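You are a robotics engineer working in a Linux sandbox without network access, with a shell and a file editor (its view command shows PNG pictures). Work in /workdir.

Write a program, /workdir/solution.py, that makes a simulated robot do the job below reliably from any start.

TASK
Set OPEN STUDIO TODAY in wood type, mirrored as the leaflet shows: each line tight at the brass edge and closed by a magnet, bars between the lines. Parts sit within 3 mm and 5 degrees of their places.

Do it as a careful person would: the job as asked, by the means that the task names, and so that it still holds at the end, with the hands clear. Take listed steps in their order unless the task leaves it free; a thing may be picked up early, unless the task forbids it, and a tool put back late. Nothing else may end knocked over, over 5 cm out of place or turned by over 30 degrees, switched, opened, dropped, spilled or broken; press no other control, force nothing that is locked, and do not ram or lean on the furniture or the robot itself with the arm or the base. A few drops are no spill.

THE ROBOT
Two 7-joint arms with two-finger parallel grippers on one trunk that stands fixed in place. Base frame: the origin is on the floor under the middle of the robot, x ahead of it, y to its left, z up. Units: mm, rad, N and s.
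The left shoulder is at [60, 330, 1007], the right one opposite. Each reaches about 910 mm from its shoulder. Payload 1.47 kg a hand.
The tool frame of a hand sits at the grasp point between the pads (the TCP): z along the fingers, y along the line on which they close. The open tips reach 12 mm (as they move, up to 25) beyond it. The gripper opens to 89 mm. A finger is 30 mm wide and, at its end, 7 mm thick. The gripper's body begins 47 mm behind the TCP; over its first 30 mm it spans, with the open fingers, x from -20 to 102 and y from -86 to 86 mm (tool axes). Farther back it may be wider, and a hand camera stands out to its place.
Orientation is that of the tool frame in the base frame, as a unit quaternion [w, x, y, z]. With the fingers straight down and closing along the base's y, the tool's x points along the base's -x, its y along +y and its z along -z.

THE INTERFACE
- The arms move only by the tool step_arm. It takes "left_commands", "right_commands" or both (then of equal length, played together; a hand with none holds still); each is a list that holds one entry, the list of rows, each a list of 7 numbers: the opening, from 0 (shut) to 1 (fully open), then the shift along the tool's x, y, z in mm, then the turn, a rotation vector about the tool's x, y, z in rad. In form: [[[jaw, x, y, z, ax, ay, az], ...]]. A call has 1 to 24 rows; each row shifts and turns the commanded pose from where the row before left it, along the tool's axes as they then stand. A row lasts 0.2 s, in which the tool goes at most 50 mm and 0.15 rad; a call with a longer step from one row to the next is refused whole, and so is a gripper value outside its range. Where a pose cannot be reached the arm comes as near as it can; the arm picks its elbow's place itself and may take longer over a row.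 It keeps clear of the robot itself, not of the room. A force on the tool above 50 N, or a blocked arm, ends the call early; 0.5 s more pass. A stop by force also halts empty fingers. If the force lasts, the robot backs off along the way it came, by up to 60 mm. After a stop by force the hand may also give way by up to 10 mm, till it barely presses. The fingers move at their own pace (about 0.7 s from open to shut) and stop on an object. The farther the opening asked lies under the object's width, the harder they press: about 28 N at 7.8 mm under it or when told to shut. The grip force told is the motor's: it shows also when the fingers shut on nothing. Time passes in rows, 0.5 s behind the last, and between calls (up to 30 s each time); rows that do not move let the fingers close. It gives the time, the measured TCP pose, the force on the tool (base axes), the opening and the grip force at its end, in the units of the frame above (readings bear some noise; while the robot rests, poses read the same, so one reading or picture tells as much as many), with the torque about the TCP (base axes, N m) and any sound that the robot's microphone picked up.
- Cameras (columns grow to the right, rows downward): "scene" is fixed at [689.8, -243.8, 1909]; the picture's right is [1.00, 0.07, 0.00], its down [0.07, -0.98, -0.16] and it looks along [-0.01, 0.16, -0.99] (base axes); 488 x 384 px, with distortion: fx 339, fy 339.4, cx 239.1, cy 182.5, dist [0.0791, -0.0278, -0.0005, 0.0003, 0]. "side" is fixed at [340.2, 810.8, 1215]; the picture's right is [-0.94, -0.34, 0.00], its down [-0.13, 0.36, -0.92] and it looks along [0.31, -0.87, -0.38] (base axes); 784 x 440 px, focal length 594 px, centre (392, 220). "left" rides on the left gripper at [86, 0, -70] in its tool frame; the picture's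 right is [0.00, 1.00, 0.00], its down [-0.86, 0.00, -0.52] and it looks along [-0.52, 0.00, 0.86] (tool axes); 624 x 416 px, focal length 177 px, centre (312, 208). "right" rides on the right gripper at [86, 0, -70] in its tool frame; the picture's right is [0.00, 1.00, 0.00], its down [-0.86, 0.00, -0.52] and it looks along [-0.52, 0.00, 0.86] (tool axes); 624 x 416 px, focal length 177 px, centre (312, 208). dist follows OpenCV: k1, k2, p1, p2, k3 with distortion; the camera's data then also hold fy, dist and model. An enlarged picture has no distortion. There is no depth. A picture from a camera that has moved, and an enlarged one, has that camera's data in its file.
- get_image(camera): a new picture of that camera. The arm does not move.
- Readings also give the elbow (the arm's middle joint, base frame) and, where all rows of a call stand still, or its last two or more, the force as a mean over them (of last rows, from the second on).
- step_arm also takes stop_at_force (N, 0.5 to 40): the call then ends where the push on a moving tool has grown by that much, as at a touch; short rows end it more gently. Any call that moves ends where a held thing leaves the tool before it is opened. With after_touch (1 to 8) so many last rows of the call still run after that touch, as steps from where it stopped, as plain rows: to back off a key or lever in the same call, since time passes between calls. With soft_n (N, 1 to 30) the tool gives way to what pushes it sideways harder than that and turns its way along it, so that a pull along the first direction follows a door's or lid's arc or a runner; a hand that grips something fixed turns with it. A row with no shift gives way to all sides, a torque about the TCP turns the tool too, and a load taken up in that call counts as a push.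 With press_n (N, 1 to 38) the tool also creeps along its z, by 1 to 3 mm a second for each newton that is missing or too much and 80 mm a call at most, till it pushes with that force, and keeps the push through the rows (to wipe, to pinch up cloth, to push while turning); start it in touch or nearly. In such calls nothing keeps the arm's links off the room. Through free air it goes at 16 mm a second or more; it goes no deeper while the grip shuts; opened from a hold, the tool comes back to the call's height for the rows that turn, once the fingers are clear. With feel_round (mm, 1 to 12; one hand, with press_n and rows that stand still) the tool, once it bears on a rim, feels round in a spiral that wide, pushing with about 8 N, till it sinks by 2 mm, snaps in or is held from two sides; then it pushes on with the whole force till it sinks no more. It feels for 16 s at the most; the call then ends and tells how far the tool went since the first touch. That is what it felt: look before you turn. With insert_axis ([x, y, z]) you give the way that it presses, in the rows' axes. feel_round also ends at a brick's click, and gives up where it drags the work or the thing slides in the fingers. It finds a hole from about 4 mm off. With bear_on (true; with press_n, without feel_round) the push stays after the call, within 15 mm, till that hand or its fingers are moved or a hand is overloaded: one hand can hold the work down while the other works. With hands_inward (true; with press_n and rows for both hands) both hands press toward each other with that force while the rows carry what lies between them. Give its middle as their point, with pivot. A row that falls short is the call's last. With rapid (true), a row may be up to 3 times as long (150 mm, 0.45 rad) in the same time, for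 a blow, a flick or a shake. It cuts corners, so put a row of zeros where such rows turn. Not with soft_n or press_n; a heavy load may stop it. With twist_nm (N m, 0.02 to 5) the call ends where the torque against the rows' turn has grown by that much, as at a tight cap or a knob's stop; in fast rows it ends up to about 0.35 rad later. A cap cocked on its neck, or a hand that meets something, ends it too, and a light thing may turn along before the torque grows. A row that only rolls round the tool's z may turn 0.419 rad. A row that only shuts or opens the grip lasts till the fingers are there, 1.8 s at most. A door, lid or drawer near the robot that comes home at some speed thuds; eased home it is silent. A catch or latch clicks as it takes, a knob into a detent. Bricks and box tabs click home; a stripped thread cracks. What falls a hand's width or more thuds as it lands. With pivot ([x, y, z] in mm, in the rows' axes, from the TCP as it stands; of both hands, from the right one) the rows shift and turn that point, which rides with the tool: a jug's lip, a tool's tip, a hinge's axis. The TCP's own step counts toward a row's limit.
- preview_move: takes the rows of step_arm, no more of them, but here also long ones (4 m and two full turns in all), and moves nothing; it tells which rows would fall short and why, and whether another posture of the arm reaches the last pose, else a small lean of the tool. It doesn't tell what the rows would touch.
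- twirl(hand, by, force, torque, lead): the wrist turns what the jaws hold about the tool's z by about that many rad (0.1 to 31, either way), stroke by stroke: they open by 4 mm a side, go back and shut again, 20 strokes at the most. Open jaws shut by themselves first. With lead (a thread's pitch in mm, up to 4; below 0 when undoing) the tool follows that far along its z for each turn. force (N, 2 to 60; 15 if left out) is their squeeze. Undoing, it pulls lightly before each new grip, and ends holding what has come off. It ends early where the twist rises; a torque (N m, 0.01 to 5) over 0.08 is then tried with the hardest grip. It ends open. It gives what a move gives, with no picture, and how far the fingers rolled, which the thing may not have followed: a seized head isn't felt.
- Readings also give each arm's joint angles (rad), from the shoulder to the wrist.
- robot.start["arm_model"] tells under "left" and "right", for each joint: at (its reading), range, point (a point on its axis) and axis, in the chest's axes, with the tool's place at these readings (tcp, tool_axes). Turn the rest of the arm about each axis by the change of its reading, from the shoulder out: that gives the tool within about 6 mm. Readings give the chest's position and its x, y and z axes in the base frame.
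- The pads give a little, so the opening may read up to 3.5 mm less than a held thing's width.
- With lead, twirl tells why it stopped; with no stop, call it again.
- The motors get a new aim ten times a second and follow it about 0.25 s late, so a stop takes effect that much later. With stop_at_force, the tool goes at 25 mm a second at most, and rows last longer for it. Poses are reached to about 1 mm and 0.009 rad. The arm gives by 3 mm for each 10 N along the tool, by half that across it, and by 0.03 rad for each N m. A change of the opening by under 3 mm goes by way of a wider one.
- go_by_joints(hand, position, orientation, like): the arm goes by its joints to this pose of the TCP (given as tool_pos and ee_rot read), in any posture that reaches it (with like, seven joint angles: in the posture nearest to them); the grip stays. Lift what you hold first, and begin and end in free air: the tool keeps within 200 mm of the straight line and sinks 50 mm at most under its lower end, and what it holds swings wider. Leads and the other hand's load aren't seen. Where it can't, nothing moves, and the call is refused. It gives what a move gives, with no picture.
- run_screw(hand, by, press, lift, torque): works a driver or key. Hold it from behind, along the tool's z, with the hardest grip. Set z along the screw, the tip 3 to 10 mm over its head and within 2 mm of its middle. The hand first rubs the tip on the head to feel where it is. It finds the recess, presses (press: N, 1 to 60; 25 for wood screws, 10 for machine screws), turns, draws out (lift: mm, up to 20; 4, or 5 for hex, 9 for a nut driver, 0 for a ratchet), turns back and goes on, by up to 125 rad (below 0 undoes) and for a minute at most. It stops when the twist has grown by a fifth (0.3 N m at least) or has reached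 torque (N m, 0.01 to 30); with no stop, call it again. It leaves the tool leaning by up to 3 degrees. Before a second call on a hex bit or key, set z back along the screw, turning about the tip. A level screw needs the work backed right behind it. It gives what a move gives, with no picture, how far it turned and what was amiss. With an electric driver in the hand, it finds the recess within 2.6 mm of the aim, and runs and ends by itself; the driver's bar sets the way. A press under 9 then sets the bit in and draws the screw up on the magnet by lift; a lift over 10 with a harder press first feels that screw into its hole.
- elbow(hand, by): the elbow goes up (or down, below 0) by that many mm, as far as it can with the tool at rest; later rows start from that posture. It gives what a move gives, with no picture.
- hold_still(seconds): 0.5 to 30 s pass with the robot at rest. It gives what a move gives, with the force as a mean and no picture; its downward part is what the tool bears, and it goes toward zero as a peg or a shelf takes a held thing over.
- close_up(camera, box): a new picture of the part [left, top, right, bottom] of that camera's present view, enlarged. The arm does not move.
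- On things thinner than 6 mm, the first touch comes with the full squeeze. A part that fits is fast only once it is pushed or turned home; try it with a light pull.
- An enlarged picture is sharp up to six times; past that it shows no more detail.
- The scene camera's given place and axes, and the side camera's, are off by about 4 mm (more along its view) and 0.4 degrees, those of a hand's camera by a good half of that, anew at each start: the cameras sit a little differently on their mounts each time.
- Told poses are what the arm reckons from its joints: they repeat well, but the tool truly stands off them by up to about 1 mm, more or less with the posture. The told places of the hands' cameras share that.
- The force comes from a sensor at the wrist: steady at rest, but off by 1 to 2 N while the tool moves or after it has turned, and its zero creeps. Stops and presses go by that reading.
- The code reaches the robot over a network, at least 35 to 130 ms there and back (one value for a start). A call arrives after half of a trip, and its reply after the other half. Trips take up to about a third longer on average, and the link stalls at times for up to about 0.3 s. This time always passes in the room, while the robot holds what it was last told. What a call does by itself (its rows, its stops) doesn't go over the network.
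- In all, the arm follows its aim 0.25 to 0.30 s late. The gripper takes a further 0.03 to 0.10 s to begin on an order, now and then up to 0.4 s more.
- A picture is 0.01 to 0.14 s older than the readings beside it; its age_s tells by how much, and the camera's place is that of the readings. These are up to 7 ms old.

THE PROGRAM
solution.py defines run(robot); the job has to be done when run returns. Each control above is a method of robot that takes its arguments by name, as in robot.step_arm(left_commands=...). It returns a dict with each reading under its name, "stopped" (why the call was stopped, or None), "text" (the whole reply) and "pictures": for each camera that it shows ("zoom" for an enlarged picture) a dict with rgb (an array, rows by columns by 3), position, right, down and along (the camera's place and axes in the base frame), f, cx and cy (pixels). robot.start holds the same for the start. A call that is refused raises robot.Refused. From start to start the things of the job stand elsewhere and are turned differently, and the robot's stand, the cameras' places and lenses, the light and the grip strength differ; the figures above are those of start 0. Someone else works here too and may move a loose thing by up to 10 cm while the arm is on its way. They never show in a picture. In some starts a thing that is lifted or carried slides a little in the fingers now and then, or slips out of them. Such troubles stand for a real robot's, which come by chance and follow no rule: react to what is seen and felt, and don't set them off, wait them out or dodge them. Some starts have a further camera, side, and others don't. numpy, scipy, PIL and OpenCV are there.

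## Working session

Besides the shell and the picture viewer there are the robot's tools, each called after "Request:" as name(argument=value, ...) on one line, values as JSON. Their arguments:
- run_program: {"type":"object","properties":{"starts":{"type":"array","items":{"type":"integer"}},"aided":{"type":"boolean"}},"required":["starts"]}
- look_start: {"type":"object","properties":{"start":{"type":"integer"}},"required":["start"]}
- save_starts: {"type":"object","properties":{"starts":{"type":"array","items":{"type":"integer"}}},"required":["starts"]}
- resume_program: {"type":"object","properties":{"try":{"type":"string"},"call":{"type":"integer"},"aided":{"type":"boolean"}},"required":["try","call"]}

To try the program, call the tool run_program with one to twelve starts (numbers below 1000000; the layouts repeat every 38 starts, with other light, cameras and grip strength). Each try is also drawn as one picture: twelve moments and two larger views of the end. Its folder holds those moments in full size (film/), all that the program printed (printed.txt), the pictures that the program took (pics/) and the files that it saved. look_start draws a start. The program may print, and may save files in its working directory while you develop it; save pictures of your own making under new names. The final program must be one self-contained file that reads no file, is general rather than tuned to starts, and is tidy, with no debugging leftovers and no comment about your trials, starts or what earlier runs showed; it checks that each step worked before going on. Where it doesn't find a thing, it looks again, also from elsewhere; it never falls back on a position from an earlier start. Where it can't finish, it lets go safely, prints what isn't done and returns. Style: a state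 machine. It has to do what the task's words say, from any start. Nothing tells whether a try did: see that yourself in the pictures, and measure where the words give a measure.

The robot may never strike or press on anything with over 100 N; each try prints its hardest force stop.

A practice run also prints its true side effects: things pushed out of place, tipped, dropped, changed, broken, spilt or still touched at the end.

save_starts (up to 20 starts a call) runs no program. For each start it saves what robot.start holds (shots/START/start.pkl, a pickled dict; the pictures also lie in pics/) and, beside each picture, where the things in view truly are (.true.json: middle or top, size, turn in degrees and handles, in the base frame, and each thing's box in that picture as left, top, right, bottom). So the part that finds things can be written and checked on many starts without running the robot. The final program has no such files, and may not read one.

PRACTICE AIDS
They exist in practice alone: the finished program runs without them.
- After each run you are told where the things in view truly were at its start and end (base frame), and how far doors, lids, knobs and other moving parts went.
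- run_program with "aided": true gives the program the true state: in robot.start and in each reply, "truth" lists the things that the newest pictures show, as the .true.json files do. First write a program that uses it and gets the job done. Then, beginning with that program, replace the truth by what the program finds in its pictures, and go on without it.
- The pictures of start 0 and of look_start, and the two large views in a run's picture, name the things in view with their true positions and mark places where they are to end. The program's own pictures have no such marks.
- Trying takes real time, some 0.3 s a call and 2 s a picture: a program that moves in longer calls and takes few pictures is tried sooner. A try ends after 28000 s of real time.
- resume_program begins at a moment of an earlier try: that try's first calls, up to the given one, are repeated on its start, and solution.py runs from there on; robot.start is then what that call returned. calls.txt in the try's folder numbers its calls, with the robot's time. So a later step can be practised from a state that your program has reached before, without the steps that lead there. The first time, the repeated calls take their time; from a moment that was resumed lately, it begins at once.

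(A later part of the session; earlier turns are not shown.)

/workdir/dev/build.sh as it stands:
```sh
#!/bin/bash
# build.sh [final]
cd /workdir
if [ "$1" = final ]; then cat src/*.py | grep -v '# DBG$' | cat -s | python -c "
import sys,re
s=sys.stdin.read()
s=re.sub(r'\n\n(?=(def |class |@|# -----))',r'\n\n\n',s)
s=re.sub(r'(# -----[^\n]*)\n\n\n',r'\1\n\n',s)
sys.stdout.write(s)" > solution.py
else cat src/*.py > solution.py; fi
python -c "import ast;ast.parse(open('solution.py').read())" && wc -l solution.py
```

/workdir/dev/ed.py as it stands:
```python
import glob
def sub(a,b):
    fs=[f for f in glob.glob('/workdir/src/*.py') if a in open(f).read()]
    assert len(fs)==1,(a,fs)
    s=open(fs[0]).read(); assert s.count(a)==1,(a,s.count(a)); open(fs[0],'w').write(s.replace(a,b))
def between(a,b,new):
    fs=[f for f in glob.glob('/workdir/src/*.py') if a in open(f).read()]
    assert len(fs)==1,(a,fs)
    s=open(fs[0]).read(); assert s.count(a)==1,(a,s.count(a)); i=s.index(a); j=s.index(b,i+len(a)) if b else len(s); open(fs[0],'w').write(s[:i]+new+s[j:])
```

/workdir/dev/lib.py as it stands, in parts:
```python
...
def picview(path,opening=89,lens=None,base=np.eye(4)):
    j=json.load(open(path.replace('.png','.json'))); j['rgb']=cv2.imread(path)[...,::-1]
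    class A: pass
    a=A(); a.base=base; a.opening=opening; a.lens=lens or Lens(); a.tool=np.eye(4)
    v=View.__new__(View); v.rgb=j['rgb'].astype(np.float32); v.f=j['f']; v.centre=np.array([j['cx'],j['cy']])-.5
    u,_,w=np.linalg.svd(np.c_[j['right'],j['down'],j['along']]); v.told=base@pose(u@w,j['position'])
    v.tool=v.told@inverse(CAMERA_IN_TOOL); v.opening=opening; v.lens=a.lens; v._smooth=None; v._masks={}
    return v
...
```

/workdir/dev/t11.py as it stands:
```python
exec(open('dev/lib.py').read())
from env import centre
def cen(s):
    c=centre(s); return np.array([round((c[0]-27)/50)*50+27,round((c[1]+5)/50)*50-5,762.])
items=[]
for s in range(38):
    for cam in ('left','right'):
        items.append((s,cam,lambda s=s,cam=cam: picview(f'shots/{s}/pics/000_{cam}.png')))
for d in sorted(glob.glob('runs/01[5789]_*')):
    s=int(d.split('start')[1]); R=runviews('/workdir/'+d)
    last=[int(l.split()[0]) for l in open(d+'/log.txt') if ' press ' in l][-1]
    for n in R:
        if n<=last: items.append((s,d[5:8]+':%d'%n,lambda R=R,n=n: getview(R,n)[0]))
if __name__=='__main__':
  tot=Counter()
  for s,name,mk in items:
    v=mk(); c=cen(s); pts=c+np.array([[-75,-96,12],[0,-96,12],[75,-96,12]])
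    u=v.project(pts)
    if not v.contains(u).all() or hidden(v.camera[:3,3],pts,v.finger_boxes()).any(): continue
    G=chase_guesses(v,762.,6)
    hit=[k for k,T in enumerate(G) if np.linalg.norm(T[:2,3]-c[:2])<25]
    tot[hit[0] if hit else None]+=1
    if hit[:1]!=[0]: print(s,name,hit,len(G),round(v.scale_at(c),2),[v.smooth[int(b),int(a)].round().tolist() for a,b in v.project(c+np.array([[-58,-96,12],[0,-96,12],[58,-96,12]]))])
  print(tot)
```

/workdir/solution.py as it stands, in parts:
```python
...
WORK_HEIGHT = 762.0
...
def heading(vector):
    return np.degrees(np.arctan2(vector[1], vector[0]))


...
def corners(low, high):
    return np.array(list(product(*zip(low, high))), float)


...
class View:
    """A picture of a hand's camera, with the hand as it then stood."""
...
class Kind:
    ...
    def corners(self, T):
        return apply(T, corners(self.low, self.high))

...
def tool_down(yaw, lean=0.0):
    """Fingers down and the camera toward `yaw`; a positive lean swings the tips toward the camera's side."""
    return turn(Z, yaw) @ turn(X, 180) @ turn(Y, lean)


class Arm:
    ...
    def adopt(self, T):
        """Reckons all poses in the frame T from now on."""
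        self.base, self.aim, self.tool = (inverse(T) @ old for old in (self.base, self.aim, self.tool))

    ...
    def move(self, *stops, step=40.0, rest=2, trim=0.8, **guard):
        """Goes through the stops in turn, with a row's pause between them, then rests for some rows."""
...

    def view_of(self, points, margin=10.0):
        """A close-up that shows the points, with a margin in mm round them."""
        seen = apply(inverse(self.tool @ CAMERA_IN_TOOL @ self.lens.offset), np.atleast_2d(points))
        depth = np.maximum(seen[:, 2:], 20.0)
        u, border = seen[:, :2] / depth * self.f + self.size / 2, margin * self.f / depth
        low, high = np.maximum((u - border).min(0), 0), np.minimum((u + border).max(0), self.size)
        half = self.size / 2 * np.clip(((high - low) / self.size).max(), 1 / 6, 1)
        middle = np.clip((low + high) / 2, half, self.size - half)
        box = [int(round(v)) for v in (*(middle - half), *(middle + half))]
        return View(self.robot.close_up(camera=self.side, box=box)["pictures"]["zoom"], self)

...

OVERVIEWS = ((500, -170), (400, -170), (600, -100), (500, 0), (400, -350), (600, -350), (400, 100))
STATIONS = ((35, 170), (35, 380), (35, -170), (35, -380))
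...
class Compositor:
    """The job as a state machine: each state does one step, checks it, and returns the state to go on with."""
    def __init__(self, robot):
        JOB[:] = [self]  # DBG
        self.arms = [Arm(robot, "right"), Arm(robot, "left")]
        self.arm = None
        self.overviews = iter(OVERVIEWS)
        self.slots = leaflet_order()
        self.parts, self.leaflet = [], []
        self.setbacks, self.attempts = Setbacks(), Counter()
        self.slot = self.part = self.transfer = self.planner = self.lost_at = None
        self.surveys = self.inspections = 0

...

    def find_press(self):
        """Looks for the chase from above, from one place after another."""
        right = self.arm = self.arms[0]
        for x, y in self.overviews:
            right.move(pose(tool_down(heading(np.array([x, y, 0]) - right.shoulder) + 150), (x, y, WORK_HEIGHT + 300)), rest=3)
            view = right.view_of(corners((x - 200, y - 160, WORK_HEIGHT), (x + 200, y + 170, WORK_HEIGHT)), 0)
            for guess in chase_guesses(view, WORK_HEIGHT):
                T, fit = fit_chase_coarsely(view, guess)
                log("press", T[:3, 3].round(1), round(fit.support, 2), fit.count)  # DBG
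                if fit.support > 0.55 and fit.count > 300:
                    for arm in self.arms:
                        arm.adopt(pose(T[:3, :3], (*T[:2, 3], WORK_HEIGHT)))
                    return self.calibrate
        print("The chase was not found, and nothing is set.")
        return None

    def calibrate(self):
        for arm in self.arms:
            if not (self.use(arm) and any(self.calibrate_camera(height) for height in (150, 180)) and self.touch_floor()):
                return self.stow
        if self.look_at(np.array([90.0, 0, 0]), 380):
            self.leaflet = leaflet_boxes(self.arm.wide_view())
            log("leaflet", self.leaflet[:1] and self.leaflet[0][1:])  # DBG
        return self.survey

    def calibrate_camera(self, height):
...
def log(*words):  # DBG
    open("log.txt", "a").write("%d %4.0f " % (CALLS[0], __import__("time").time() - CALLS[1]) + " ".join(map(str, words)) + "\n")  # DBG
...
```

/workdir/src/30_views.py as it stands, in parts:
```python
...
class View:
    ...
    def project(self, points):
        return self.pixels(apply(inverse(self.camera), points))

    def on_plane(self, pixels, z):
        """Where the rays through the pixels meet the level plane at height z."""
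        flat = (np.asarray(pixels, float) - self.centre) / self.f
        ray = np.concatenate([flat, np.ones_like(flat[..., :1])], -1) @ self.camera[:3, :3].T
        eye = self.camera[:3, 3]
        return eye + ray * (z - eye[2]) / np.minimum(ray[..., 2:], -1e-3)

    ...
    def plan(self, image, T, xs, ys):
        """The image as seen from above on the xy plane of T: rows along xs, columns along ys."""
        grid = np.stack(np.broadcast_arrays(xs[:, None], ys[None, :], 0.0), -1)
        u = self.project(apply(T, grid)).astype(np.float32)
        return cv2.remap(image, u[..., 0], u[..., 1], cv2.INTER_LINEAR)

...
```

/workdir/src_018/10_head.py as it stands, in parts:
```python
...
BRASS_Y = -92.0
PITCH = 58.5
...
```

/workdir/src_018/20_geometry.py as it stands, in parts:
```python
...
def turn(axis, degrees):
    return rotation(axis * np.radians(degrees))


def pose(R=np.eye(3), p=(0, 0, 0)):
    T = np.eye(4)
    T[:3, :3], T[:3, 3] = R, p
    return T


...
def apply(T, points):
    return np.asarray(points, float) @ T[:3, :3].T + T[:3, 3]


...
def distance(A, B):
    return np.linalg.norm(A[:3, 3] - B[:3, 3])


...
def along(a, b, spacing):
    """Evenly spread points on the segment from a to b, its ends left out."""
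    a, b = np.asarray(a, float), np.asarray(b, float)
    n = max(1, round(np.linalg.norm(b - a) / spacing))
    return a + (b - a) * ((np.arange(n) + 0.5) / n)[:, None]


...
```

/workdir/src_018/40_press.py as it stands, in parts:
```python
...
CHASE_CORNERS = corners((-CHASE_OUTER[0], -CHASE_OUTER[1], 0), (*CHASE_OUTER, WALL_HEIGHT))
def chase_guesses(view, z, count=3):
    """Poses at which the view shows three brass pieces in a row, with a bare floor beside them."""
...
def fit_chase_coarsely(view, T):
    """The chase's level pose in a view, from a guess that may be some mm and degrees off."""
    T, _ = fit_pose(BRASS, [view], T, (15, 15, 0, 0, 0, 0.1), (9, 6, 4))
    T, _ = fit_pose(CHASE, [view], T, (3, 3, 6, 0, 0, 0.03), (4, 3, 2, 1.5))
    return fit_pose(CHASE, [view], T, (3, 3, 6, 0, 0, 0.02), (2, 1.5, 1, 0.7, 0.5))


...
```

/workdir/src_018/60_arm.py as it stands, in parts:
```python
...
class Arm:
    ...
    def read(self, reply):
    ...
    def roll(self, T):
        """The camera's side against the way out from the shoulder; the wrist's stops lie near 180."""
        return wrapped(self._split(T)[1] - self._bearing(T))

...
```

View /workdir/pics/a.png

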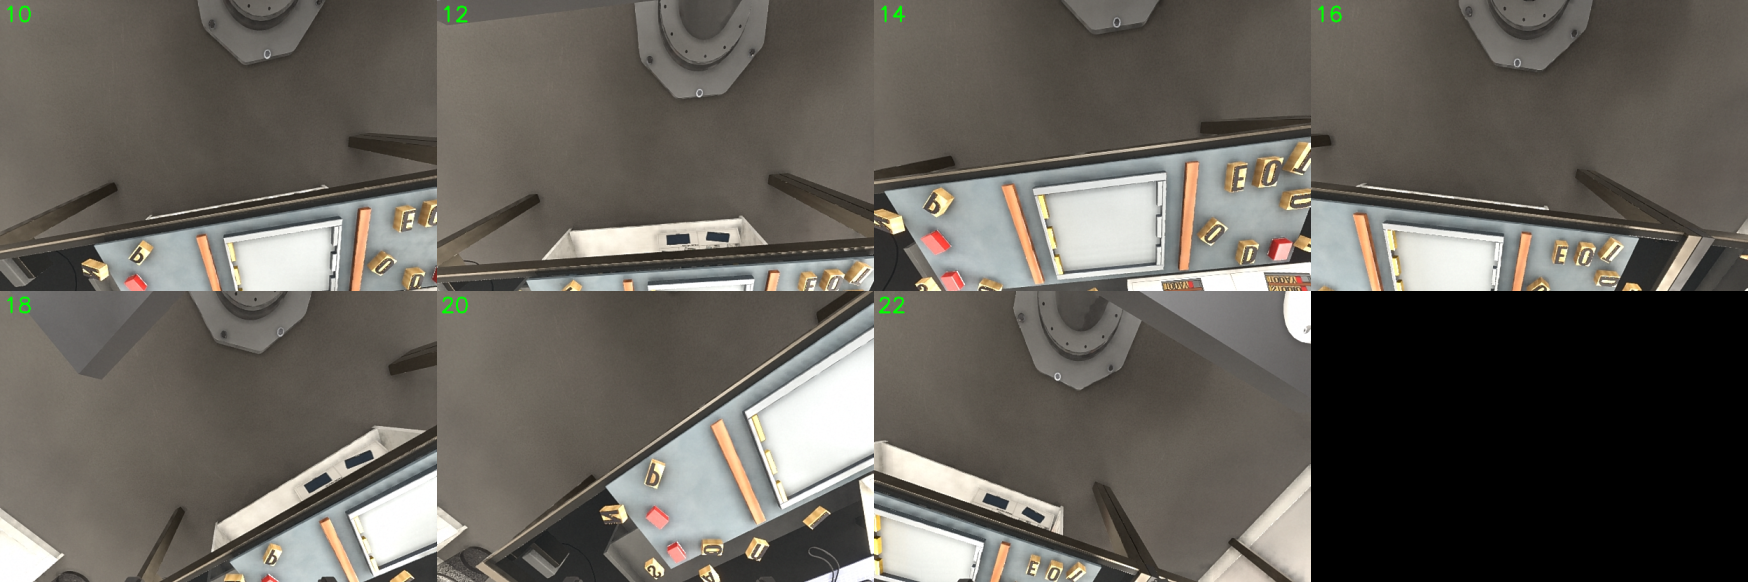

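```bash
cd /workdir && cp -r src src_019 && python - <<'E'
exec(open('dev/ed.py').read())
between('def chase_guesses(','def fit_chase_coarsely(','''def chase_guesses(view, z, count=3):
    """Poses at which the view shows three yellow pieces in a row, with a bare floor beside them; the best first."""
    cell, reach = 2.0, 460.0
    middle = view.on_plane(np.array(view.rgb.shape[1::-1]) / 2, z)
    ticks = np.arange(-reach, reach, cell)
    r, g, b = np.moveaxis(view.smooth, -1, 0)
    yellow = view.plan(np.maximum(g - b - np.abs(r - g), 0) / (g + 60), pose(p=middle + 8 * Z), ticks, ticks)
    bare = view.plan(np.float32((r - b < 0.2 * r + 10) & (r + b > 70)), pose(p=middle), ticks, ticks)
    near = np.arange(-30.0, 31.0, cell)
    grid = np.stack(np.broadcast_arrays(near[:, None], near[None, :], 0.0), -1)
    floor = along((0, 26, 0), (0, 176, 0), 6)[:, None] + along((-65, 0, 0), (65, 0, 0), 8)
    guesses = []
    for yaw in range(0, 180, 4):
        x, y, _ = np.moveaxis(np.abs(grid @ turn(Z, yaw)), -1, 0)
        piece, around = (y < 4.5) & (x < 20), (y > 7) & (y < 16) & (x < 29) | (y < 7) & (x > 23) & (x < 29)
        single = cv2.filter2D(yellow, -1, np.float32(piece / piece.sum() - around / around.sum()))
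        step = np.round(turn(Z, yaw)[:2, 0] * PITCH / cell).astype(int)
        score = np.min([np.roll(single, k * step, (0, 1)) for k in (-1, 0, 1)], 0)
        peaks = np.argwhere(score == cv2.dilate(score, np.ones((31, 31))))
        for (i, j), way in product(peaks[np.argsort(-score[tuple(peaks.T)])[:2]], (yaw, yaw + 180)):
            T = pose(turn(Z, way), middle + [ticks[i], ticks[j], 0])
            cells = np.clip(((apply(T, floor) - middle)[..., :2] + reach) / cell, 0, len(ticks) - 1).astype(int)
            guesses.append((score[i, j] * bare[cells[..., 0], cells[..., 1]].mean() ** 3, T @ pose(p=(0, 4 - BRASS_Y, 0))))
    chosen = []
    for score, T in sorted(guesses, key=lambda guess: -guess[0]):
        if score > 0.01 and all(distance(T, other) > 40 for other in chosen):
            chosen.append(T)
    return chosen[:count]


''')
E
sed -i 's/for cam in (.left.,.right.):/for cam in ("left","right","scene"):/' dev/t11.py; cat shots/19/pics/000_scene.json | head -c 600; echo; time python dev/t11.py 2>&1 | cut -c1-150 | tail -70
```

```text
{"position": [346.6, -143.6, 1819.5], "right": [0.2471, -0.969, 0.0], "down": [-0.9211, -0.2349, -0.3104], "along": [0.3007, 0.0767, -0.9506], "f": 466.9, "cx": 239.1, "cy": 182.5, "fy": 467.4, "dist": [0.0791, -0.0278, -0.0005, 0.0003, 0], "model": "radial", "age_s": 0.079}
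1 left [] 2 0.47 [[62.0, 57.0, 56.0], [70.0, 65.0, 64.0], [68.0, 65.0, 63.0]]
2 left [1] 6 0.43 [[199.0, 165.0, 68.0], [202.0, 167.0, 75.0], [223.0, 196.0, 107.0]]
3 scene [] 0 0.36 [[245.0, 233.0, 223.0], [120.0, 93.0, 50.0], [112.0, 87.0, 44.0]]
6 scene [] 6 0.41 [[178.0, 176.0, 169.0], [104.0, 82.0, 35.0], [90.0, 73.0, 36.0]]
9 left [] 6 0.43 [[116.0, 88.0, 21.0], [133.0, 103.0, 31.0], [141.0, 110.0, 41.0]]
10 left [] 6 0.51 [[209.0, 166.0, 59.0], [216.0, 177.0, 74.0], [214.0, 174.0, 77.0]]
11 scene [] 2 0.36 [[251.0, 244.0, 233.0], [255.0, 254.0, 244.0], [228.0, 224.0, 220.0]]
12 left [] 6 0.45 [[88.0, 68.0, 11.0], [89.0, 67.0, 9.0], [77.0, 57.0, 8.0]]
12 scene [] 2 0.36 [[108.0, 91.0, 62.0], [255.0, 255.0, 251.0], [116.0, 95.0, 55.0]]
13 left [] 4 0.47 [[232.0, 183.0, 77.0], [232.0, 183.0, 82.0], [228.0, 187.0, 89.0]]
13 scene [] 0 0.37 [[245.0, 241.0, 228.0], [241.0, 234.0, 219.0], [236.0, 229.0, 213.0]]
20 scene [] 0 0.36 [[255.0, 247.0, 237.0], [255.0, 237.0, 225.0], [248.0, 228.0, 215.0]]
22 left [] 6 0.43 [[183.0, 160.0, 104.0], [202.0, 173.0, 101.0], [183.0, 160.0, 107.0]]
24 left [] 1 0.35 [[97.0, 86.0, 64.0], [89.0, 80.0, 61.0], [77.0, 73.0, 64.0]]
25 left [] 5 0.46 [[173.0, 137.0, 55.0], [165.0, 132.0, 54.0], [170.0, 136.0, 59.0]]
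26 scene [] 1 0.36 [[208.0, 207.0, 207.0], [213.0, 213.0, 212.0], [187.0, 185.0, 181.0]]
29 left [] 6 0.33 [[172.0, 142.0, 82.0], [176.0, 144.0, 82.0], [165.0, 133.0, 70.0]]
32 scene [] 6 0.36 [[255.0, 255.0, 250.0], [255.0, 255.0, 255.0], [255.0, 255.0, 254.0]]
34 left [] 5 0.35 [[192.0, 159.0, 104.0], [168.0, 140.0, 97.0], [164.0, 138.0, 97.0]]
36 left [] 6 0.54 [[152.0, 126.0, 42.0], [141.0, 115.0, 37.0], [138.0, 112.0, 36.0]]
17 017:17 [1] 6 0.77 [[241.0, 225.0, 111.0], [240.0, 225.0, 112.0], [221.0, 204.0, 108.0]]
19 019:18 [4] 6 0.73 [[254.0, 254.0, 243.0], [254.0, 253.0, 241.0], [255.0, 255.0, 246.0]]
Counter({0: 116, None: 19, 1: 2, 4: 1})
real	3m13.945s
user	2m10.389s
sys	0m2.876s
```

```bash
cd /workdir && python - <<'E'
import sys; sys.argv=['x']
src=open('dev/t11.py').read().split("items=[]")[0]; exec(src)
U=[]
for s in range(38):
    v=picview(f'shots/{s}/pics/000_scene.png'); u=v.project(cen(s)+CHASE_CORNERS); U.append(np.r_[u.min(0),u.max(0),v.f,v.rgb.shape[1::-1]])
U=np.array(U); print(U.min(0),U.max(0))
E
```

```text
[136.773  89.18  231.922 172.79  299.7   488.    384.   ] [230.337 197.203 337.484 281.797 530.3   488.    384.   ]
```

```bash
cd /workdir && python - <<'E'
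exec(open('dev/ed.py').read())
between('    def find_press(self):','    def calibrate(self):','''    def find_press(self):
        """Looks for the chase from above, from one place after another; each guess is checked in a close-up."""
        right = self.arm = self.arms[0]
        for x, y in self.overviews:
            spot = np.array([x, y, WORK_HEIGHT])
            above = tool_down(heading(spot - right.shoulder) + 150)
            right.move(pose(above, (np.clip(x - 40, 330, 600), y, WORK_HEIGHT + 300)), rest=3)
            for guess in chase_guesses(right.view_of(spot + corners((-160, -160, 0), (160, 160, 0)), 0), WORK_HEIGHT, 4):
                T, fit = fit_chase_coarsely(right.view_of(apply(guess, CHASE_CORNERS), 10), guess)
                log("press", x, y, T[:3, 3].round(1), round(fit.support, 2), fit.count)  # DBG
                if fit.support > 0.55 and fit.count > 300:
                    for arm in self.arms:
                        arm.adopt(pose(T[:3, :3], (*T[:2, 3], WORK_HEIGHT)))
                    return self.calibrate
        print("The chase was not found, and nothing is set.")
        return None

    def places_to_look(self):
        """Where the chase is sought: where the scene camera seems to show it, then all over the desk."""
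        for guess in chase_guesses(self.arms[0].scene_view(), WORK_HEIGHT, 2):
            if 200 < guess[0, 3] < 800 and abs(guess[1, 3]) < 400:
                yield guess[:2, 3]
        yield from OVERVIEWS

''')
sub("self.overviews = iter(OVERVIEWS)","self.overviews = self.places_to_look()")
sub("OVERVIEWS = ((500, -170), (400, -170), (600, -100), (500, 0), (400, -350), (600, -350), (400, 100))",
    "OVERVIEWS = tuple(product((520, 680, 360), (-70, 90, -230)))")
sub('''    def view_of(self, points''','''    def scene_view(self):
        """A close-up of the middle of the scene camera's picture."""
        size = np.array(self.robot.start["pictures"]["scene"]["rgb"].shape[1::-1])
        box = [round(v) for v in (*(0.2 * size), *(0.8 * size))]
        return View(self.robot.close_up(camera="scene", box=box)["pictures"]["zoom"], self)

    def view_of(self, points''')
E
dev/build.sh && cat >> solution.py <<'E'
_cal = Compositor.calibrate
def _c(self):
    _cal(self); return None
Compositor.calibrate = _c
E
```

```text
2148 solution.py
```

Request:
run_program(starts=[19,17,14,5,6,13,18,22,23,26,32,34])

```text
start 19: the program ran to its end; ended at 109 s after 48 calls; force stops 0; side effects: none; picture: runs/020_start19/film.png
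truly, at the start (base frame, mm): spacing bar middle [677.0, -252.0, 764.0], turned 0.0 degrees; spacing bar middle [677.0, 42.0, 764.0], turned 0.0 degrees; letter o block middle [698.0, 86.0, 770.0], turned 52.0 degrees; letter p block middle [591.0, -374.0, 770.0], turned -143.0 degrees; letter e block middle [607.0, 110.0, 770.0], turned -87.0 degrees; letter n block middle [613.0, -483.0, 766.0], turned -20.0 degrees; red block magnet middle [749.0, 216.0, 769.0], turned -90.0 degrees; letter s block middle [766.0, -494.0, 762.0], turned 94.0 degrees; letter t block middle [591.0, 203.0, 770.0], turned -110.0 degrees; letter u block middle [838.0, -281.0, 762.0], turned 42.0 degrees; letter d block middle [655.0, 219.0, 770.0], turned -179.0 degrees; letter i block middle [828.0, -157.0, 762.0], turned 25.0 degrees; letter o block middle [605.0, 157.0, 770.0], turned -90.0 degrees; red block magnet middle [749.0, -426.0, 769.0], turned -90.0 degrees; letter t block middle [748.0, 271.0, 766.0], turned -26.0 degrees; letter o block middle [777.0, -358.0, 770.0], turned -33.0 degrees
truly, at the end (base frame, mm): spacing bar middle [677.0, -252.0, 764.0], turned 0.0 degrees; spacing bar middle [677.0, 42.0, 764.0], turned 0.0 degrees; letter o block middle [698.0, 86.0, 770.0], turned 52.0 degrees; letter p block middle [591.0, -374.0, 770.0], turned -143.0 degrees; letter e block middle [607.0, 110.0, 770.0], turned -87.0 degrees; letter n block middle [614.0, -483.0, 766.0], turned -20.0 degrees; red block magnet middle [749.0, 216.0, 769.0], turned -90.0 degrees; letter s block middle [766.0, -494.0, 762.0], turned 94.0 degrees; letter t block middle [591.0, 203.0, 770.0], turned -110.0 degrees; letter u block middle [838.0, -281.0, 762.0], turned 42.0 degrees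; letter d block middle [655.0, 219.0, 770.0], turned -179.0 degrees; letter i block middle [828.0, -157.0, 762.0], turned 25.0 degrees; letter o block middle [605.0, 157.0, 770.0], turned -90.0 degrees; red block magnet middle [749.0, -426.0, 769.0], turned -90.0 degrees; letter t block middle [748.0, 271.0, 766.0], turned -26.0 degrees; letter o block middle [777.0, -358.0, 770.0], turned -33.0 degrees

start 17: the program ran to its end; ended at 109 s after 47 calls; force stops 0; side effects: none; picture: runs/020_start17/film.png
truly, at the start (base frame, mm): spacing bar middle [627.0, -252.0, 764.0], turned 0.0 degrees; spacing bar middle [627.0, 42.0, 764.0], turned 0.0 degrees; letter o block middle [629.0, 233.0, 770.0], turned -154.0 degrees; letter p block middle [700.0, -514.0, 762.0], turned 178.0 degrees; letter e block middle [588.0, 88.0, 770.0], turned -32.0 degrees; letter n block middle [555.0, -367.0, 770.0], turned -90.0 degrees; red block magnet middle [710.0, 212.0, 769.0], turned -125.0 degrees; letter s block middle [769.0, -210.0, 761.0], turned 169.0 degrees; letter t block middle [772.0, -143.0, 762.0], turned 55.0 degrees; letter u block middle [709.0, -345.0, 770.0], turned -51.0 degrees; letter d block middle [573.0, 271.0, 762.0], turned -79.0 degrees; letter i block middle [780.0, -402.0, 762.0], turned -180.0 degrees; letter o block middle [710.0, 102.0, 770.0], turned 167.0 degrees; red block magnet middle [699.0, -426.0, 769.0], turned -90.0 degrees; letter t block middle [522.0, 207.0, 770.0], turned 154.0 degrees; letter o block middle [613.0, -303.0, 770.0], turned 179.0 degrees
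truly, at the end (base frame, mm): spacing bar middle [627.0, -252.0, 764.0], turned 0.0 degrees; spacing bar middle [627.0, 42.0, 764.0], turned 0.0 degrees; letter o block middle [629.0, 233.0, 770.0], turned -154.0 degrees; letter p block middle [700.0, -514.0, 762.0], turned 178.0 degrees; letter e block middle [588.0, 88.0, 770.0], turned -32.0 degrees; letter n block middle [555.0, -367.0, 770.0], turned -90.0 degrees; red block magnet middle [710.0, 212.0, 769.0], turned -125.0 degrees; letter s block middle [769.0, -210.0, 761.0], turned 169.0 degrees; letter t block middle [772.0, -143.0, 762.0], turned 55.0 degrees; letter u block middle [709.0, -345.0, 770.0], turned -51.0 degrees; letter d block middle [573.0, 271.0, 762.0], turned -79.0 degrees; letter i block middle [780.0, -402.0, 762.0], turned -180.0 degrees; letter o block middle [710.0, 102.0, 770.0], turned 167.0 degrees; red block magnet middle [699.0, -426.0, 769.0], turned -90.0 degrees; letter t block middle [522.0, 207.0, 770.0], turned 154.0 degrees; letter o block middle [613.0, -303.0, 770.0], turned 179.0 degrees

start 14: the program ran to its end; ended at 104 s after 45 calls; force stops 0; side effects: none; picture: runs/020_start14/film.png
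truly, at the start (base frame, mm): spacing bar middle [677.0, -152.0, 764.0], turned 0.0 degrees; spacing bar middle [677.0, 142.0, 764.0], turned 0.0 degrees; letter o block middle [589.0, 389.0, 762.0], turned 69.0 degrees; letter p block middle [758.0, -267.0, 770.0], turned -141.0 degrees; letter e block middle [616.0, 190.0, 770.0], turned -6.0 degrees; letter n block middle [625.0, -278.0, 770.0], turned 55.0 degrees; red block magnet middle [749.0, 316.0, 769.0], turned -90.0 degrees; letter s block middle [858.0, -430.0, 762.0], turned -2.0 degrees; letter t block middle [740.0, 354.0, 770.0], turned 89.0 degrees; letter u block middle [702.0, -204.0, 770.0], turned -70.0 degrees; letter d block middle [600.0, 257.0, 770.0], turned 17.0 degrees; letter i block middle [832.0, -117.0, 762.0], turned -49.0 degrees; letter o block middle [658.0, 206.0, 770.0], turned -170.0 degrees; red block magnet middle [749.0, -326.0, 769.0], turned -90.0 degrees; letter t block middle [676.0, 388.0, 760.0], turned 48.0 degrees; letter o block middle [685.0, -429.0, 762.0], turned 174.0 degrees
truly, at the end (base frame, mm): spacing bar middle [677.0, -152.0, 764.0], turned 0.0 degrees; spacing bar middle [677.0, 142.0, 764.0], turned 0.0 degrees; letter o block middle [589.0, 389.0, 762.0], turned 69.0 degrees; letter p block middle [758.0, -267.0, 770.0], turned -141.0 degrees; letter e block middle [616.0, 190.0, 770.0], turned -6.0 degrees; letter n block middle [625.0, -278.0, 770.0], turned 55.0 degrees; red block magnet middle [749.0, 316.0, 769.0], turned -90.0 degrees; letter s block middle [858.0, -430.0, 762.0], turned -2.0 degrees; letter t block middle [740.0, 354.0, 770.0], turned 89.0 degrees; letter u block middle [702.0, -204.0, 770.0], turned -70.0 degrees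; letter d block middle [600.0, 257.0, 770.0], turned 17.0 degrees; letter i block middle [832.0, -117.0, 762.0], turned -49.0 degrees; letter o block middle [658.0, 206.0, 770.0], turned -170.0 degrees; red block magnet middle [749.0, -326.0, 769.0], turned -90.0 degrees; letter t block middle [676.0, 388.0, 760.0], turned 48.0 degrees; letter o block middle [685.0, -429.0, 762.0], turned 174.0 degrees

start 5: the program ran to its end; ended at 107 s after 46 calls; force stops 0; side effects: none; picture: runs/020_start5/film.png
truly, at the start (base frame, mm): spacing bar middle [627.0, -102.0, 764.0], turned 0.0 degrees; spacing bar middle [627.0, 192.0, 764.0], turned 0.0 degrees; letter o block middle [627.0, 307.0, 770.0], turned -90.0 degrees; letter p block middle [746.0, -348.0, 762.0], turned 84.0 degrees; letter e block middle [570.0, 358.0, 770.0], turned -74.0 degrees; letter n block middle [550.0, -332.0, 766.0], turned -119.0 degrees; red block magnet middle [699.0, 366.0, 769.0], turned -90.0 degrees; letter s block middle [800.0, -68.0, 762.0], turned 109.0 degrees; letter t block middle [714.0, 308.0, 770.0], turned 20.0 degrees; letter u block middle [568.0, -205.0, 770.0], turned -113.0 degrees; letter d block middle [693.0, 437.0, 762.0], turned -78.0 degrees; letter i block middle [674.0, -341.0, 762.0], turned -24.0 degrees; letter o block middle [555.0, 307.0, 770.0], turned -90.0 degrees; red block magnet middle [699.0, -276.0, 769.0], turned -90.0 degrees; letter t block middle [541.0, 424.0, 766.0], turned 38.0 degrees; letter o block middle [622.0, -353.0, 762.0], turned -16.0 degrees
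truly, at the end (base frame, mm): spacing bar middle [627.0, -102.0, 764.0], turned 0.0 degrees; spacing bar middle [627.0, 192.0, 764.0], turned 0.0 degrees; letter o block middle [627.0, 307.0, 770.0], turned -90.0 degrees; letter p block middle [746.0, -348.0, 762.0], turned 84.0 degrees; letter e block middle [570.0, 358.0, 770.0], turned -74.0 degrees; letter n block middle [550.0, -332.0, 766.0], turned -119.0 degrees; red block magnet middle [699.0, 366.0, 769.0], turned -90.0 degrees; letter s block middle [800.0, -68.0, 762.0], turned 109.0 degrees; letter t block middle [714.0, 308.0, 770.0], turned 20.0 degrees; letter u block middle [568.0, -205.0, 770.0], turned -113.0 degrees; letter d block middle [693.0, 437.0, 762.0], turned -78.0 degrees; letter i block middle [674.0, -341.0, 762.0], turned -24.0 degrees; letter o block middle [555.0, 307.0, 770.0], turned -90.0 degrees; red block magnet middle [699.0, -276.0, 769.0], turned -90.0 degrees; letter t block middle [541.0, 424.0, 766.0], turned 38.0 degrees; letter o block middle [622.0, -353.0, 762.0], turned -16.0 degrees

start 6: the program ran to its end; ended at 101 s after 45 calls; force stops 0; side effects: none; picture: runs/020_start6/film.png
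truly, at the start (base frame, mm): spacing bar middle [577.0, -202.0, 764.0], turned 0.0 degrees; spacing bar middle [577.0, 92.0, 764.0], turned 0.0 degrees; letter o block middle [498.0, 144.0, 770.0], turned -147.0 degrees; letter p block middle [732.0, -129.0, 762.0], turned 51.0 degrees; letter e block middle [473.0, 288.0, 770.0], turned -111.0 degrees; letter n block middle [740.0, -59.0, 762.0], turned 55.0 degrees; red block magnet middle [649.0, 266.0, 769.0], turned -90.0 degrees; letter s block middle [557.0, -438.0, 762.0], turned -45.0 degrees; letter t block middle [493.0, 344.0, 762.0], turned 90.0 degrees; letter u block middle [507.0, -354.0, 770.0], turned 96.0 degrees; letter d block middle [553.0, 356.0, 762.0], turned 19.0 degrees; letter i block middle [617.0, -271.0, 770.0], turned -49.0 degrees; letter o block middle [526.0, 261.0, 770.0], turned 170.0 degrees; red block magnet middle [649.0, -376.0, 769.0], turned -90.0 degrees; letter t block middle [636.0, 342.0, 762.0], turned -167.0 degrees; letter o block middle [678.0, -449.0, 762.0], turned -94.0 degrees
truly, at the end (base frame, mm): spacing bar middle [577.0, -202.0, 764.0], turned 0.0 degrees; spacing bar middle [577.0, 92.0, 764.0], turned 0.0 degrees; letter o block middle [498.0, 144.0, 770.0], turned -147.0 degrees; letter p block middle [732.0, -129.0, 762.0], turned 51.0 degrees; letter e block middle [473.0, 288.0, 770.0], turned -111.0 degrees; letter n block middle [740.0, -59.0, 762.0], turned 55.0 degrees; red block magnet middle [649.0, 266.0, 769.0], turned -90.0 degrees; letter s block middle [557.0, -438.0, 762.0], turned -45.0 degrees; letter t block middle [493.0, 344.0, 762.0], turned 90.0 degrees; letter u block middle [507.0, -354.0, 770.0], turned 96.0 degrees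; letter d block middle [553.0, 356.0, 762.0], turned 19.0 degrees; letter i block middle [617.0, -271.0, 770.0], turned -49.0 degrees; letter o block middle [526.0, 261.0, 770.0], turned 170.0 degrees; red block magnet middle [649.0, -376.0, 769.0], turned -90.0 degrees; letter t block middle [636.0, 342.0, 762.0], turned -167.0 degrees; letter o block middle [678.0, -449.0, 762.0], turned -94.0 degrees

start 13: the program ran to its end; ended at 98 s after 46 calls; force stops 0; side effects: none; picture: runs/020_start13/film.png
truly, at the start (base frame, mm): spacing bar middle [577.0, -202.0, 764.0], turned 0.0 degrees; spacing bar middle [577.0, 92.0, 764.0], turned 0.0 degrees; letter o block middle [577.0, 207.0, 770.0], turned -90.0 degrees; letter p block middle [497.0, -447.0, 762.0], turned -10.0 degrees; letter e block middle [660.0, 252.0, 770.0], turned -124.0 degrees; letter n block middle [475.0, -353.0, 770.0], turned -36.0 degrees; red block magnet middle [645.0, 354.0, 761.0], turned 11.0 degrees; letter s block middle [752.0, -272.0, 762.0], turned 110.0 degrees; letter t block middle [519.0, 338.0, 762.0], turned 158.0 degrees; letter u block middle [553.0, -453.0, 762.0], turned 131.0 degrees; letter d block middle [505.0, 266.0, 770.0], turned -90.0 degrees; letter i block middle [686.0, -271.0, 770.0], turned -88.0 degrees; letter o block middle [505.0, 207.0, 770.0], turned -90.0 degrees; red block magnet middle [649.0, -376.0, 769.0], turned -90.0 degrees; letter t block middle [577.0, 148.0, 770.0], turned -90.0 degrees; letter o block middle [615.0, -439.0, 762.0], turned -167.0 degrees
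truly, at the end (base frame, mm): spacing bar middle [577.0, -202.0, 764.0], turned 0.0 degrees; spacing bar middle [577.0, 92.0, 764.0], turned 0.0 degrees; letter o block middle [577.0, 207.0, 770.0], turned -90.0 degrees; letter p block middle [497.0, -447.0, 762.0], turned -10.0 degrees; letter e block middle [660.0, 252.0, 770.0], turned -124.0 degrees; letter n block middle [475.0, -353.0, 770.0], turned -36.0 degrees; red block magnet middle [645.0, 354.0, 761.0], turned 11.0 degrees; letter s block middle [752.0, -272.0, 762.0], turned 110.0 degrees; letter t block middle [519.0, 338.0, 762.0], turned 158.0 degrees; letter u block middle [553.0, -453.0, 762.0], turned 131.0 degrees; letter d block middle [505.0, 266.0, 770.0], turned -90.0 degrees; letter i block middle [686.0, -271.0, 770.0], turned -88.0 degrees; letter o block middle [505.0, 207.0, 770.0], turned -90.0 degrees; red block magnet middle [649.0, -376.0, 769.0], turned -90.0 degrees; letter t block middle [577.0, 148.0, 770.0], turned -90.0 degrees; letter o block middle [615.0, -439.0, 762.0], turned -167.0 degrees

start 18: the program ran to its end; ended at 109 s after 47 calls; force stops 0; side effects: none; picture: runs/020_start18/film.png
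truly, at the start (base frame, mm): spacing bar middle [577.0, -252.0, 764.0], turned 0.0 degrees; spacing bar middle [577.0, 42.0, 764.0], turned 0.0 degrees; letter o block middle [503.0, 300.0, 762.0], turned -41.0 degrees; letter p block middle [738.0, -356.0, 762.0], turned 16.0 degrees; letter e block middle [505.0, 98.0, 770.0], turned -90.0 degrees; letter n block middle [487.0, -481.0, 766.0], turned -58.0 degrees; red block magnet middle [649.0, 216.0, 769.0], turned -90.0 degrees; letter s block middle [520.0, -342.0, 770.0], turned 48.0 degrees; letter t block middle [649.0, 98.0, 770.0], turned -90.0 degrees; letter u block middle [575.0, -541.0, 762.0], turned -86.0 degrees; letter d block middle [490.0, 152.0, 770.0], turned 15.0 degrees; letter i block middle [737.0, -466.0, 762.0], turned 143.0 degrees; letter o block middle [596.0, 322.0, 762.0], turned 11.0 degrees; red block magnet middle [668.0, -449.0, 769.0], turned -149.0 degrees; letter t block middle [758.0, -173.0, 762.0], turned -53.0 degrees; letter o block middle [633.0, -381.0, 770.0], turned 155.0 degrees
truly, at the end (base frame, mm): spacing bar middle [577.0, -252.0, 764.0], turned 0.0 degrees; spacing bar middle [577.0, 42.0, 764.0], turned 0.0 degrees; letter o block middle [503.0, 300.0, 762.0], turned -41.0 degrees; letter p block middle [738.0, -356.0, 762.0], turned 16.0 degrees; letter e block middle [505.0, 98.0, 770.0], turned -90.0 degrees; letter n block middle [487.0, -481.0, 766.0], turned -58.0 degrees; red block magnet middle [649.0, 216.0, 769.0], turned -90.0 degrees; letter s block middle [520.0, -342.0, 770.0], turned 48.0 degrees; letter t block middle [649.0, 98.0, 770.0], turned -90.0 degrees; letter u block middle [575.0, -541.0, 762.0], turned -86.0 degrees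; letter d block middle [490.0, 152.0, 770.0], turned 15.0 degrees; letter i block middle [737.0, -466.0, 762.0], turned 143.0 degrees; letter o block middle [596.0, 322.0, 762.0], turned 11.0 degrees; red block magnet middle [668.0, -449.0, 769.0], turned -149.0 degrees; letter t block middle [758.0, -173.0, 762.0], turned -53.0 degrees; letter o block middle [633.0, -381.0, 770.0], turned 155.0 degrees

start 22: the program ran to its end; ended at 98 s after 44 calls; force stops 0; side effects: none; picture: runs/020_start22/film.png
truly, at the start (base frame, mm): spacing bar middle [577.0, -152.0, 764.0], turned 0.0 degrees; spacing bar middle [577.0, 142.0, 764.0], turned 0.0 degrees; letter o block middle [509.0, 388.0, 762.0], turned 70.0 degrees; letter p block middle [471.0, -206.0, 770.0], turned 85.0 degrees; letter e block middle [474.0, 228.0, 770.0], turned -16.0 degrees; letter n block middle [621.0, -385.0, 766.0], turned 165.0 degrees; red block magnet middle [649.0, 316.0, 769.0], turned -90.0 degrees; letter s block middle [486.0, -264.0, 770.0], turned -95.0 degrees; letter t block middle [544.0, 209.0, 770.0], turned -8.0 degrees; letter u block middle [743.0, -279.0, 762.0], turned 108.0 degrees; letter d block middle [505.0, 316.0, 770.0], turned -90.0 degrees; letter i block middle [743.0, -93.0, 762.0], turned 18.0 degrees; letter o block middle [606.0, 392.0, 762.0], turned 34.0 degrees; red block magnet middle [634.0, -307.0, 769.0], turned -176.0 degrees; letter t block middle [561.0, 262.0, 770.0], turned 72.0 degrees; letter o block middle [541.0, -251.0, 770.0], turned 1.0 degrees
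truly, at the end (base frame, mm): spacing bar middle [577.0, -152.0, 764.0], turned 0.0 degrees; spacing bar middle [577.0, 142.0, 764.0], turned 0.0 degrees; letter o block middle [509.0, 388.0, 762.0], turned 70.0 degrees; letter p block middle [471.0, -206.0, 770.0], turned 85.0 degrees; letter e block middle [474.0, 228.0, 770.0], turned -16.0 degrees; letter n block middle [621.0, -385.0, 766.0], turned 165.0 degrees; red block magnet middle [649.0, 316.0, 769.0], turned -90.0 degrees; letter s block middle [486.0, -264.0, 770.0], turned -95.0 degrees; letter t block middle [544.0, 209.0, 770.0], turned -8.0 degrees; letter u block middle [743.0, -279.0, 762.0], turned 108.0 degrees; letter d block middle [505.0, 316.0, 770.0], turned -90.0 degrees; letter i block middle [743.0, -93.0, 762.0], turned 18.0 degrees; letter o block middle [606.0, 392.0, 762.0], turned 34.0 degrees; red block magnet middle [634.0, -307.0, 769.0], turned -176.0 degrees; letter t block middle [561.0, 262.0, 770.0], turned 72.0 degrees; letter o block middle [541.0, -251.0, 770.0], turned 1.0 degrees

start 23: the program ran to its end; ended at 101 s after 46 calls; force stops 0; side effects: none; picture: runs/020_start23/film.png
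truly, at the start (base frame, mm): spacing bar middle [527.0, -102.0, 764.0], turned 0.0 degrees; spacing bar middle [527.0, 192.0, 764.0], turned 0.0 degrees; letter o block middle [612.0, 435.0, 762.0], turned 2.0 degrees; letter p block middle [685.0, -163.0, 762.0], turned 102.0 degrees; letter e block middle [482.0, 238.0, 770.0], turned -150.0 degrees; letter n block middle [504.0, -152.0, 770.0], turned -99.0 degrees; red block magnet middle [599.0, 366.0, 769.0], turned -90.0 degrees; letter s block middle [694.0, -248.0, 762.0], turned 82.0 degrees; letter t block middle [705.0, -34.0, 762.0], turned -35.0 degrees; letter u block middle [686.0, -97.0, 762.0], turned -168.0 degrees; letter d block middle [445.0, 338.0, 770.0], turned 4.0 degrees; letter i block middle [474.0, -344.0, 762.0], turned -83.0 degrees; letter o block middle [523.0, 374.0, 770.0], turned 130.0 degrees; red block magnet middle [599.0, -276.0, 769.0], turned -90.0 degrees; letter t block middle [547.0, 239.0, 770.0], turned 152.0 degrees; letter o block middle [586.0, -227.0, 770.0], turned 73.0 degrees
truly, at the end (base frame, mm): spacing bar middle [527.0, -102.0, 764.0], turned 0.0 degrees; spacing bar middle [527.0, 192.0, 764.0], turned 0.0 degrees; letter o block middle [612.0, 435.0, 762.0], turned 2.0 degrees; letter p block middle [685.0, -163.0, 762.0], turned 102.0 degrees; letter e block middle [482.0, 238.0, 770.0], turned -150.0 degrees; letter n block middle [504.0, -152.0, 770.0], turned -99.0 degrees; red block magnet middle [599.0, 366.0, 769.0], turned -90.0 degrees; letter s block middle [694.0, -248.0, 762.0], turned 82.0 degrees; letter t block middle [705.0, -34.0, 762.0], turned -35.0 degrees; letter u block middle [686.0, -97.0, 762.0], turned -168.0 degrees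; letter d block middle [445.0, 338.0, 770.0], turned 4.0 degrees; letter i block middle [474.0, -344.0, 762.0], turned -83.0 degrees; letter o block middle [523.0, 374.0, 770.0], turned 130.0 degrees; red block magnet middle [599.0, -276.0, 769.0], turned -90.0 degrees; letter t block middle [547.0, 239.0, 770.0], turned 152.0 degrees; letter o block middle [586.0, -227.0, 770.0], turned 73.0 degrees

start 26: the program ran to its end; ended at 107 s after 45 calls; force stops 0; side effects: none; picture: runs/020_start26/film.png
truly, at the start (base frame, mm): spacing bar middle [527.0, -152.0, 764.0], turned 0.0 degrees; spacing bar middle [527.0, 142.0, 764.0], turned 0.0 degrees; letter o block middle [527.0, 257.0, 770.0], turned -90.0 degrees; letter p block middle [517.0, -282.0, 770.0], turned 112.0 degrees; letter e block middle [521.0, 326.0, 770.0], turned 77.0 degrees; letter n block middle [475.0, -225.0, 770.0], turned -108.0 degrees; red block magnet middle [600.0, 392.0, 761.0], turned -165.0 degrees; letter s block middle [688.0, -312.0, 762.0], turned 26.0 degrees; letter t block middle [567.0, 194.0, 770.0], turned -60.0 degrees; letter u block middle [672.0, -49.0, 762.0], turned 69.0 degrees; letter d block middle [443.0, 334.0, 770.0], turned 96.0 degrees; letter i block middle [692.0, -158.0, 762.0], turned 173.0 degrees; letter o block middle [416.0, 264.0, 770.0], turned 179.0 degrees; red block magnet middle [599.0, -326.0, 769.0], turned -90.0 degrees; letter t block middle [489.0, 402.0, 762.0], turned 128.0 degrees; letter o block middle [669.0, -240.0, 762.0], turned 101.0 degrees
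truly, at the end (base frame, mm): spacing bar middle [527.0, -152.0, 764.0], turned 0.0 degrees; spacing bar middle [527.0, 142.0, 764.0], turned 0.0 degrees; letter o block middle [527.0, 257.0, 770.0], turned -90.0 degrees; letter p block middle [517.0, -282.0, 770.0], turned 112.0 degrees; letter e block middle [521.0, 326.0, 770.0], turned 77.0 degrees; letter n block middle [475.0, -225.0, 770.0], turned -108.0 degrees; red block magnet middle [600.0, 392.0, 761.0], turned -165.0 degrees; letter s block middle [688.0, -312.0, 762.0], turned 26.0 degrees; letter t block middle [567.0, 194.0, 770.0], turned -60.0 degrees; letter u block middle [672.0, -49.0, 762.0], turned 69.0 degrees; letter d block middle [443.0, 334.0, 770.0], turned 96.0 degrees; letter i block middle [692.0, -158.0, 762.0], turned 173.0 degrees; letter o block middle [416.0, 264.0, 770.0], turned 179.0 degrees; red block magnet middle [599.0, -326.0, 769.0], turned -90.0 degrees; letter t block middle [489.0, 402.0, 762.0], turned 128.0 degrees; letter o block middle [669.0, -240.0, 762.0], turned 101.0 degrees

start 32: the program ran to its end; ended at 110 s after 48 calls; force stops 0; side effects: none; picture: runs/020_start32/film.png
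truly, at the start (base frame, mm): spacing bar middle [577.0, -252.0, 764.0], turned 0.0 degrees; spacing bar middle [577.0, 42.0, 764.0], turned 0.0 degrees; letter o block middle [545.0, 280.0, 762.0], turned -140.0 degrees; letter p block middle [745.0, -144.0, 762.0], turned 154.0 degrees; letter e block middle [525.0, 203.0, 770.0], turned -71.0 degrees; letter n block middle [759.0, -338.0, 762.0], turned 150.0 degrees; red block magnet middle [640.0, 220.0, 769.0], turned -30.0 degrees; letter s block middle [732.0, -256.0, 762.0], turned -72.0 degrees; letter t block middle [649.0, 98.0, 770.0], turned -90.0 degrees; letter u block middle [648.0, -531.0, 762.0], turned 108.0 degrees; letter d block middle [590.0, 155.0, 770.0], turned -78.0 degrees; letter i block middle [743.0, -393.0, 762.0], turned 117.0 degrees; letter o block middle [485.0, 294.0, 762.0], turned -15.0 degrees; red block magnet middle [649.0, -426.0, 769.0], turned -90.0 degrees; letter t block middle [577.0, 98.0, 770.0], turned -90.0 degrees; letter o block middle [510.0, -442.0, 770.0], turned 29.0 degrees
truly, at the end (base frame, mm): spacing bar middle [577.0, -252.0, 764.0], turned 0.0 degrees; spacing bar middle [577.0, 42.0, 764.0], turned 0.0 degrees; letter o block middle [545.0, 280.0, 762.0], turned -140.0 degrees; letter p block middle [745.0, -144.0, 762.0], turned 154.0 degrees; letter e block middle [525.0, 203.0, 770.0], turned -71.0 degrees; letter n block middle [759.0, -338.0, 762.0], turned 150.0 degrees; red block magnet middle [640.0, 220.0, 769.0], turned -30.0 degrees; letter s block middle [732.0, -256.0, 762.0], turned -72.0 degrees; letter t block middle [649.0, 98.0, 770.0], turned -90.0 degrees; letter u block middle [648.0, -531.0, 762.0], turned 108.0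 degrees; letter d block middle [590.0, 155.0, 770.0], turned -78.0 degrees; letter i block middle [743.0, -393.0, 762.0], turned 117.0 degrees; letter o block middle [485.0, 294.0, 762.0], turned -15.0 degrees; red block magnet middle [649.0, -426.0, 769.0], turned -90.0 degrees; letter t block middle [577.0, 98.0, 770.0], turned -90.0 degrees; letter o block middle [510.0, -442.0, 770.0], turned 29.0 degrees

start 34: the program ran to its end; ended at 111 s after 48 calls; force stops 0; side effects: none; picture: runs/020_start34/film.png
truly, at the start (base frame, mm): spacing bar middle [627.0, -302.0, 764.0], turned 0.0 degrees; spacing bar middle [627.0, -8.0, 764.0], turned 0.0 degrees; letter o block middle [626.0, 64.0, 770.0], turned 19.0 degrees; letter p block middle [758.0, -450.0, 766.0], turned -78.0 degrees; letter e block middle [542.0, 242.0, 762.0], turned -173.0 degrees; letter n block middle [628.0, -351.0, 770.0], turned -114.0 degrees; red block magnet middle [680.0, 185.0, 769.0], turned -86.0 degrees; letter s block middle [651.0, -607.0, 762.0], turned -8.0 degrees; letter t block middle [699.0, 105.0, 770.0], turned 131.0 degrees; letter u block middle [529.0, -458.0, 770.0], turned -49.0 degrees; letter d block middle [560.0, 150.0, 770.0], turned -1.0 degrees; letter i block middle [750.0, -399.0, 767.0], turned -78.0 degrees; letter o block middle [672.0, 271.0, 762.0], turned 54.0 degrees; red block magnet middle [699.0, -476.0, 769.0], turned -90.0 degrees; letter t block middle [800.0, -190.0, 762.0], turned -52.0 degrees; letter o block middle [563.0, -535.0, 766.0], turned 12.0 degrees
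truly, at the end (base frame, mm): spacing bar middle [627.0, -302.0, 764.0], turned 0.0 degrees; spacing bar middle [627.0, -8.0, 764.0], turned 0.0 degrees; letter o block middle [626.0, 64.0, 770.0], turned 19.0 degrees; letter p block middle [758.0, -450.0, 766.0], turned -78.0 degrees; letter e block middle [542.0, 242.0, 762.0], turned -173.0 degrees; letter n block middle [628.0, -351.0, 770.0], turned -114.0 degrees; red block magnet middle [680.0, 185.0, 769.0], turned -86.0 degrees; letter s block middle [651.0, -607.0, 762.0], turned -8.0 degrees; letter t block middle [699.0, 105.0, 770.0], turned 131.0 degrees; letter u block middle [529.0, -458.0, 770.0], turned -49.0 degrees; letter d block middle [560.0, 150.0, 770.0], turned -1.0 degrees; letter i block middle [751.0, -399.0, 767.0], turned -78.0 degrees; letter o block middle [672.0, 271.0, 762.0], turned 54.0 degrees; red block magnet middle [699.0, -476.0, 769.0], turned -90.0 degrees; letter t block middle [800.0, -190.0, 762.0], turned -52.0 degrees; letter o block middle [563.0, -535.0, 766.0], turned 12.0 degrees
```

```bash
cd /workdir && for d in runs/020_*; do echo -n "${d#runs/020_}: "; grep "press\|lens\|touch" $d/log.txt | awk '/press/{printf "P%s(%s %s) ", $1,$(NF-1),$NF} /lens/{printf "L "} /touch/{printf "%s ", $5}'; grep lens $d/log.txt | grep -o "\] 0\.[0-9]* \[" | tr -d '][\n'; echo; done
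```

```text
start13: P12(0.78 756) L 0.47 L -2.87  0.8  0.79 
start14: P11(0.8 756) L -0.84 L -4.04  0.73  0.84 
start17: P11(0.84 756) L -0.84 L -2.67  0.8  0.74 
start18: P11(0.88 756) L 2.38 L -2.27  0.78  0.9 
start19: P12(0.81 756) L 1.13 L -0.75  0.77  0.81 
start22: P10(0.78 756) L -2.77 L -0.35  0.84  0.83 
start23: P12(0.76 756) L 2.62 L 0.18  0.8  0.51 
start26: P11(0.81 756) L 2.34 L 0.79  0.85  0.67 
start32: P12(0.73 756) L -1.25 L 3.14  0.68  0.82 
start34: P12(0.89 756) L -2.31 L -0.99  0.78  0.84 
start5: P12(0.69 756) L -1.9 L -1.57  0.66  0.67 
start6: P11(0.83 756) L -0.39 L 6.36  0.81  0.88 
```

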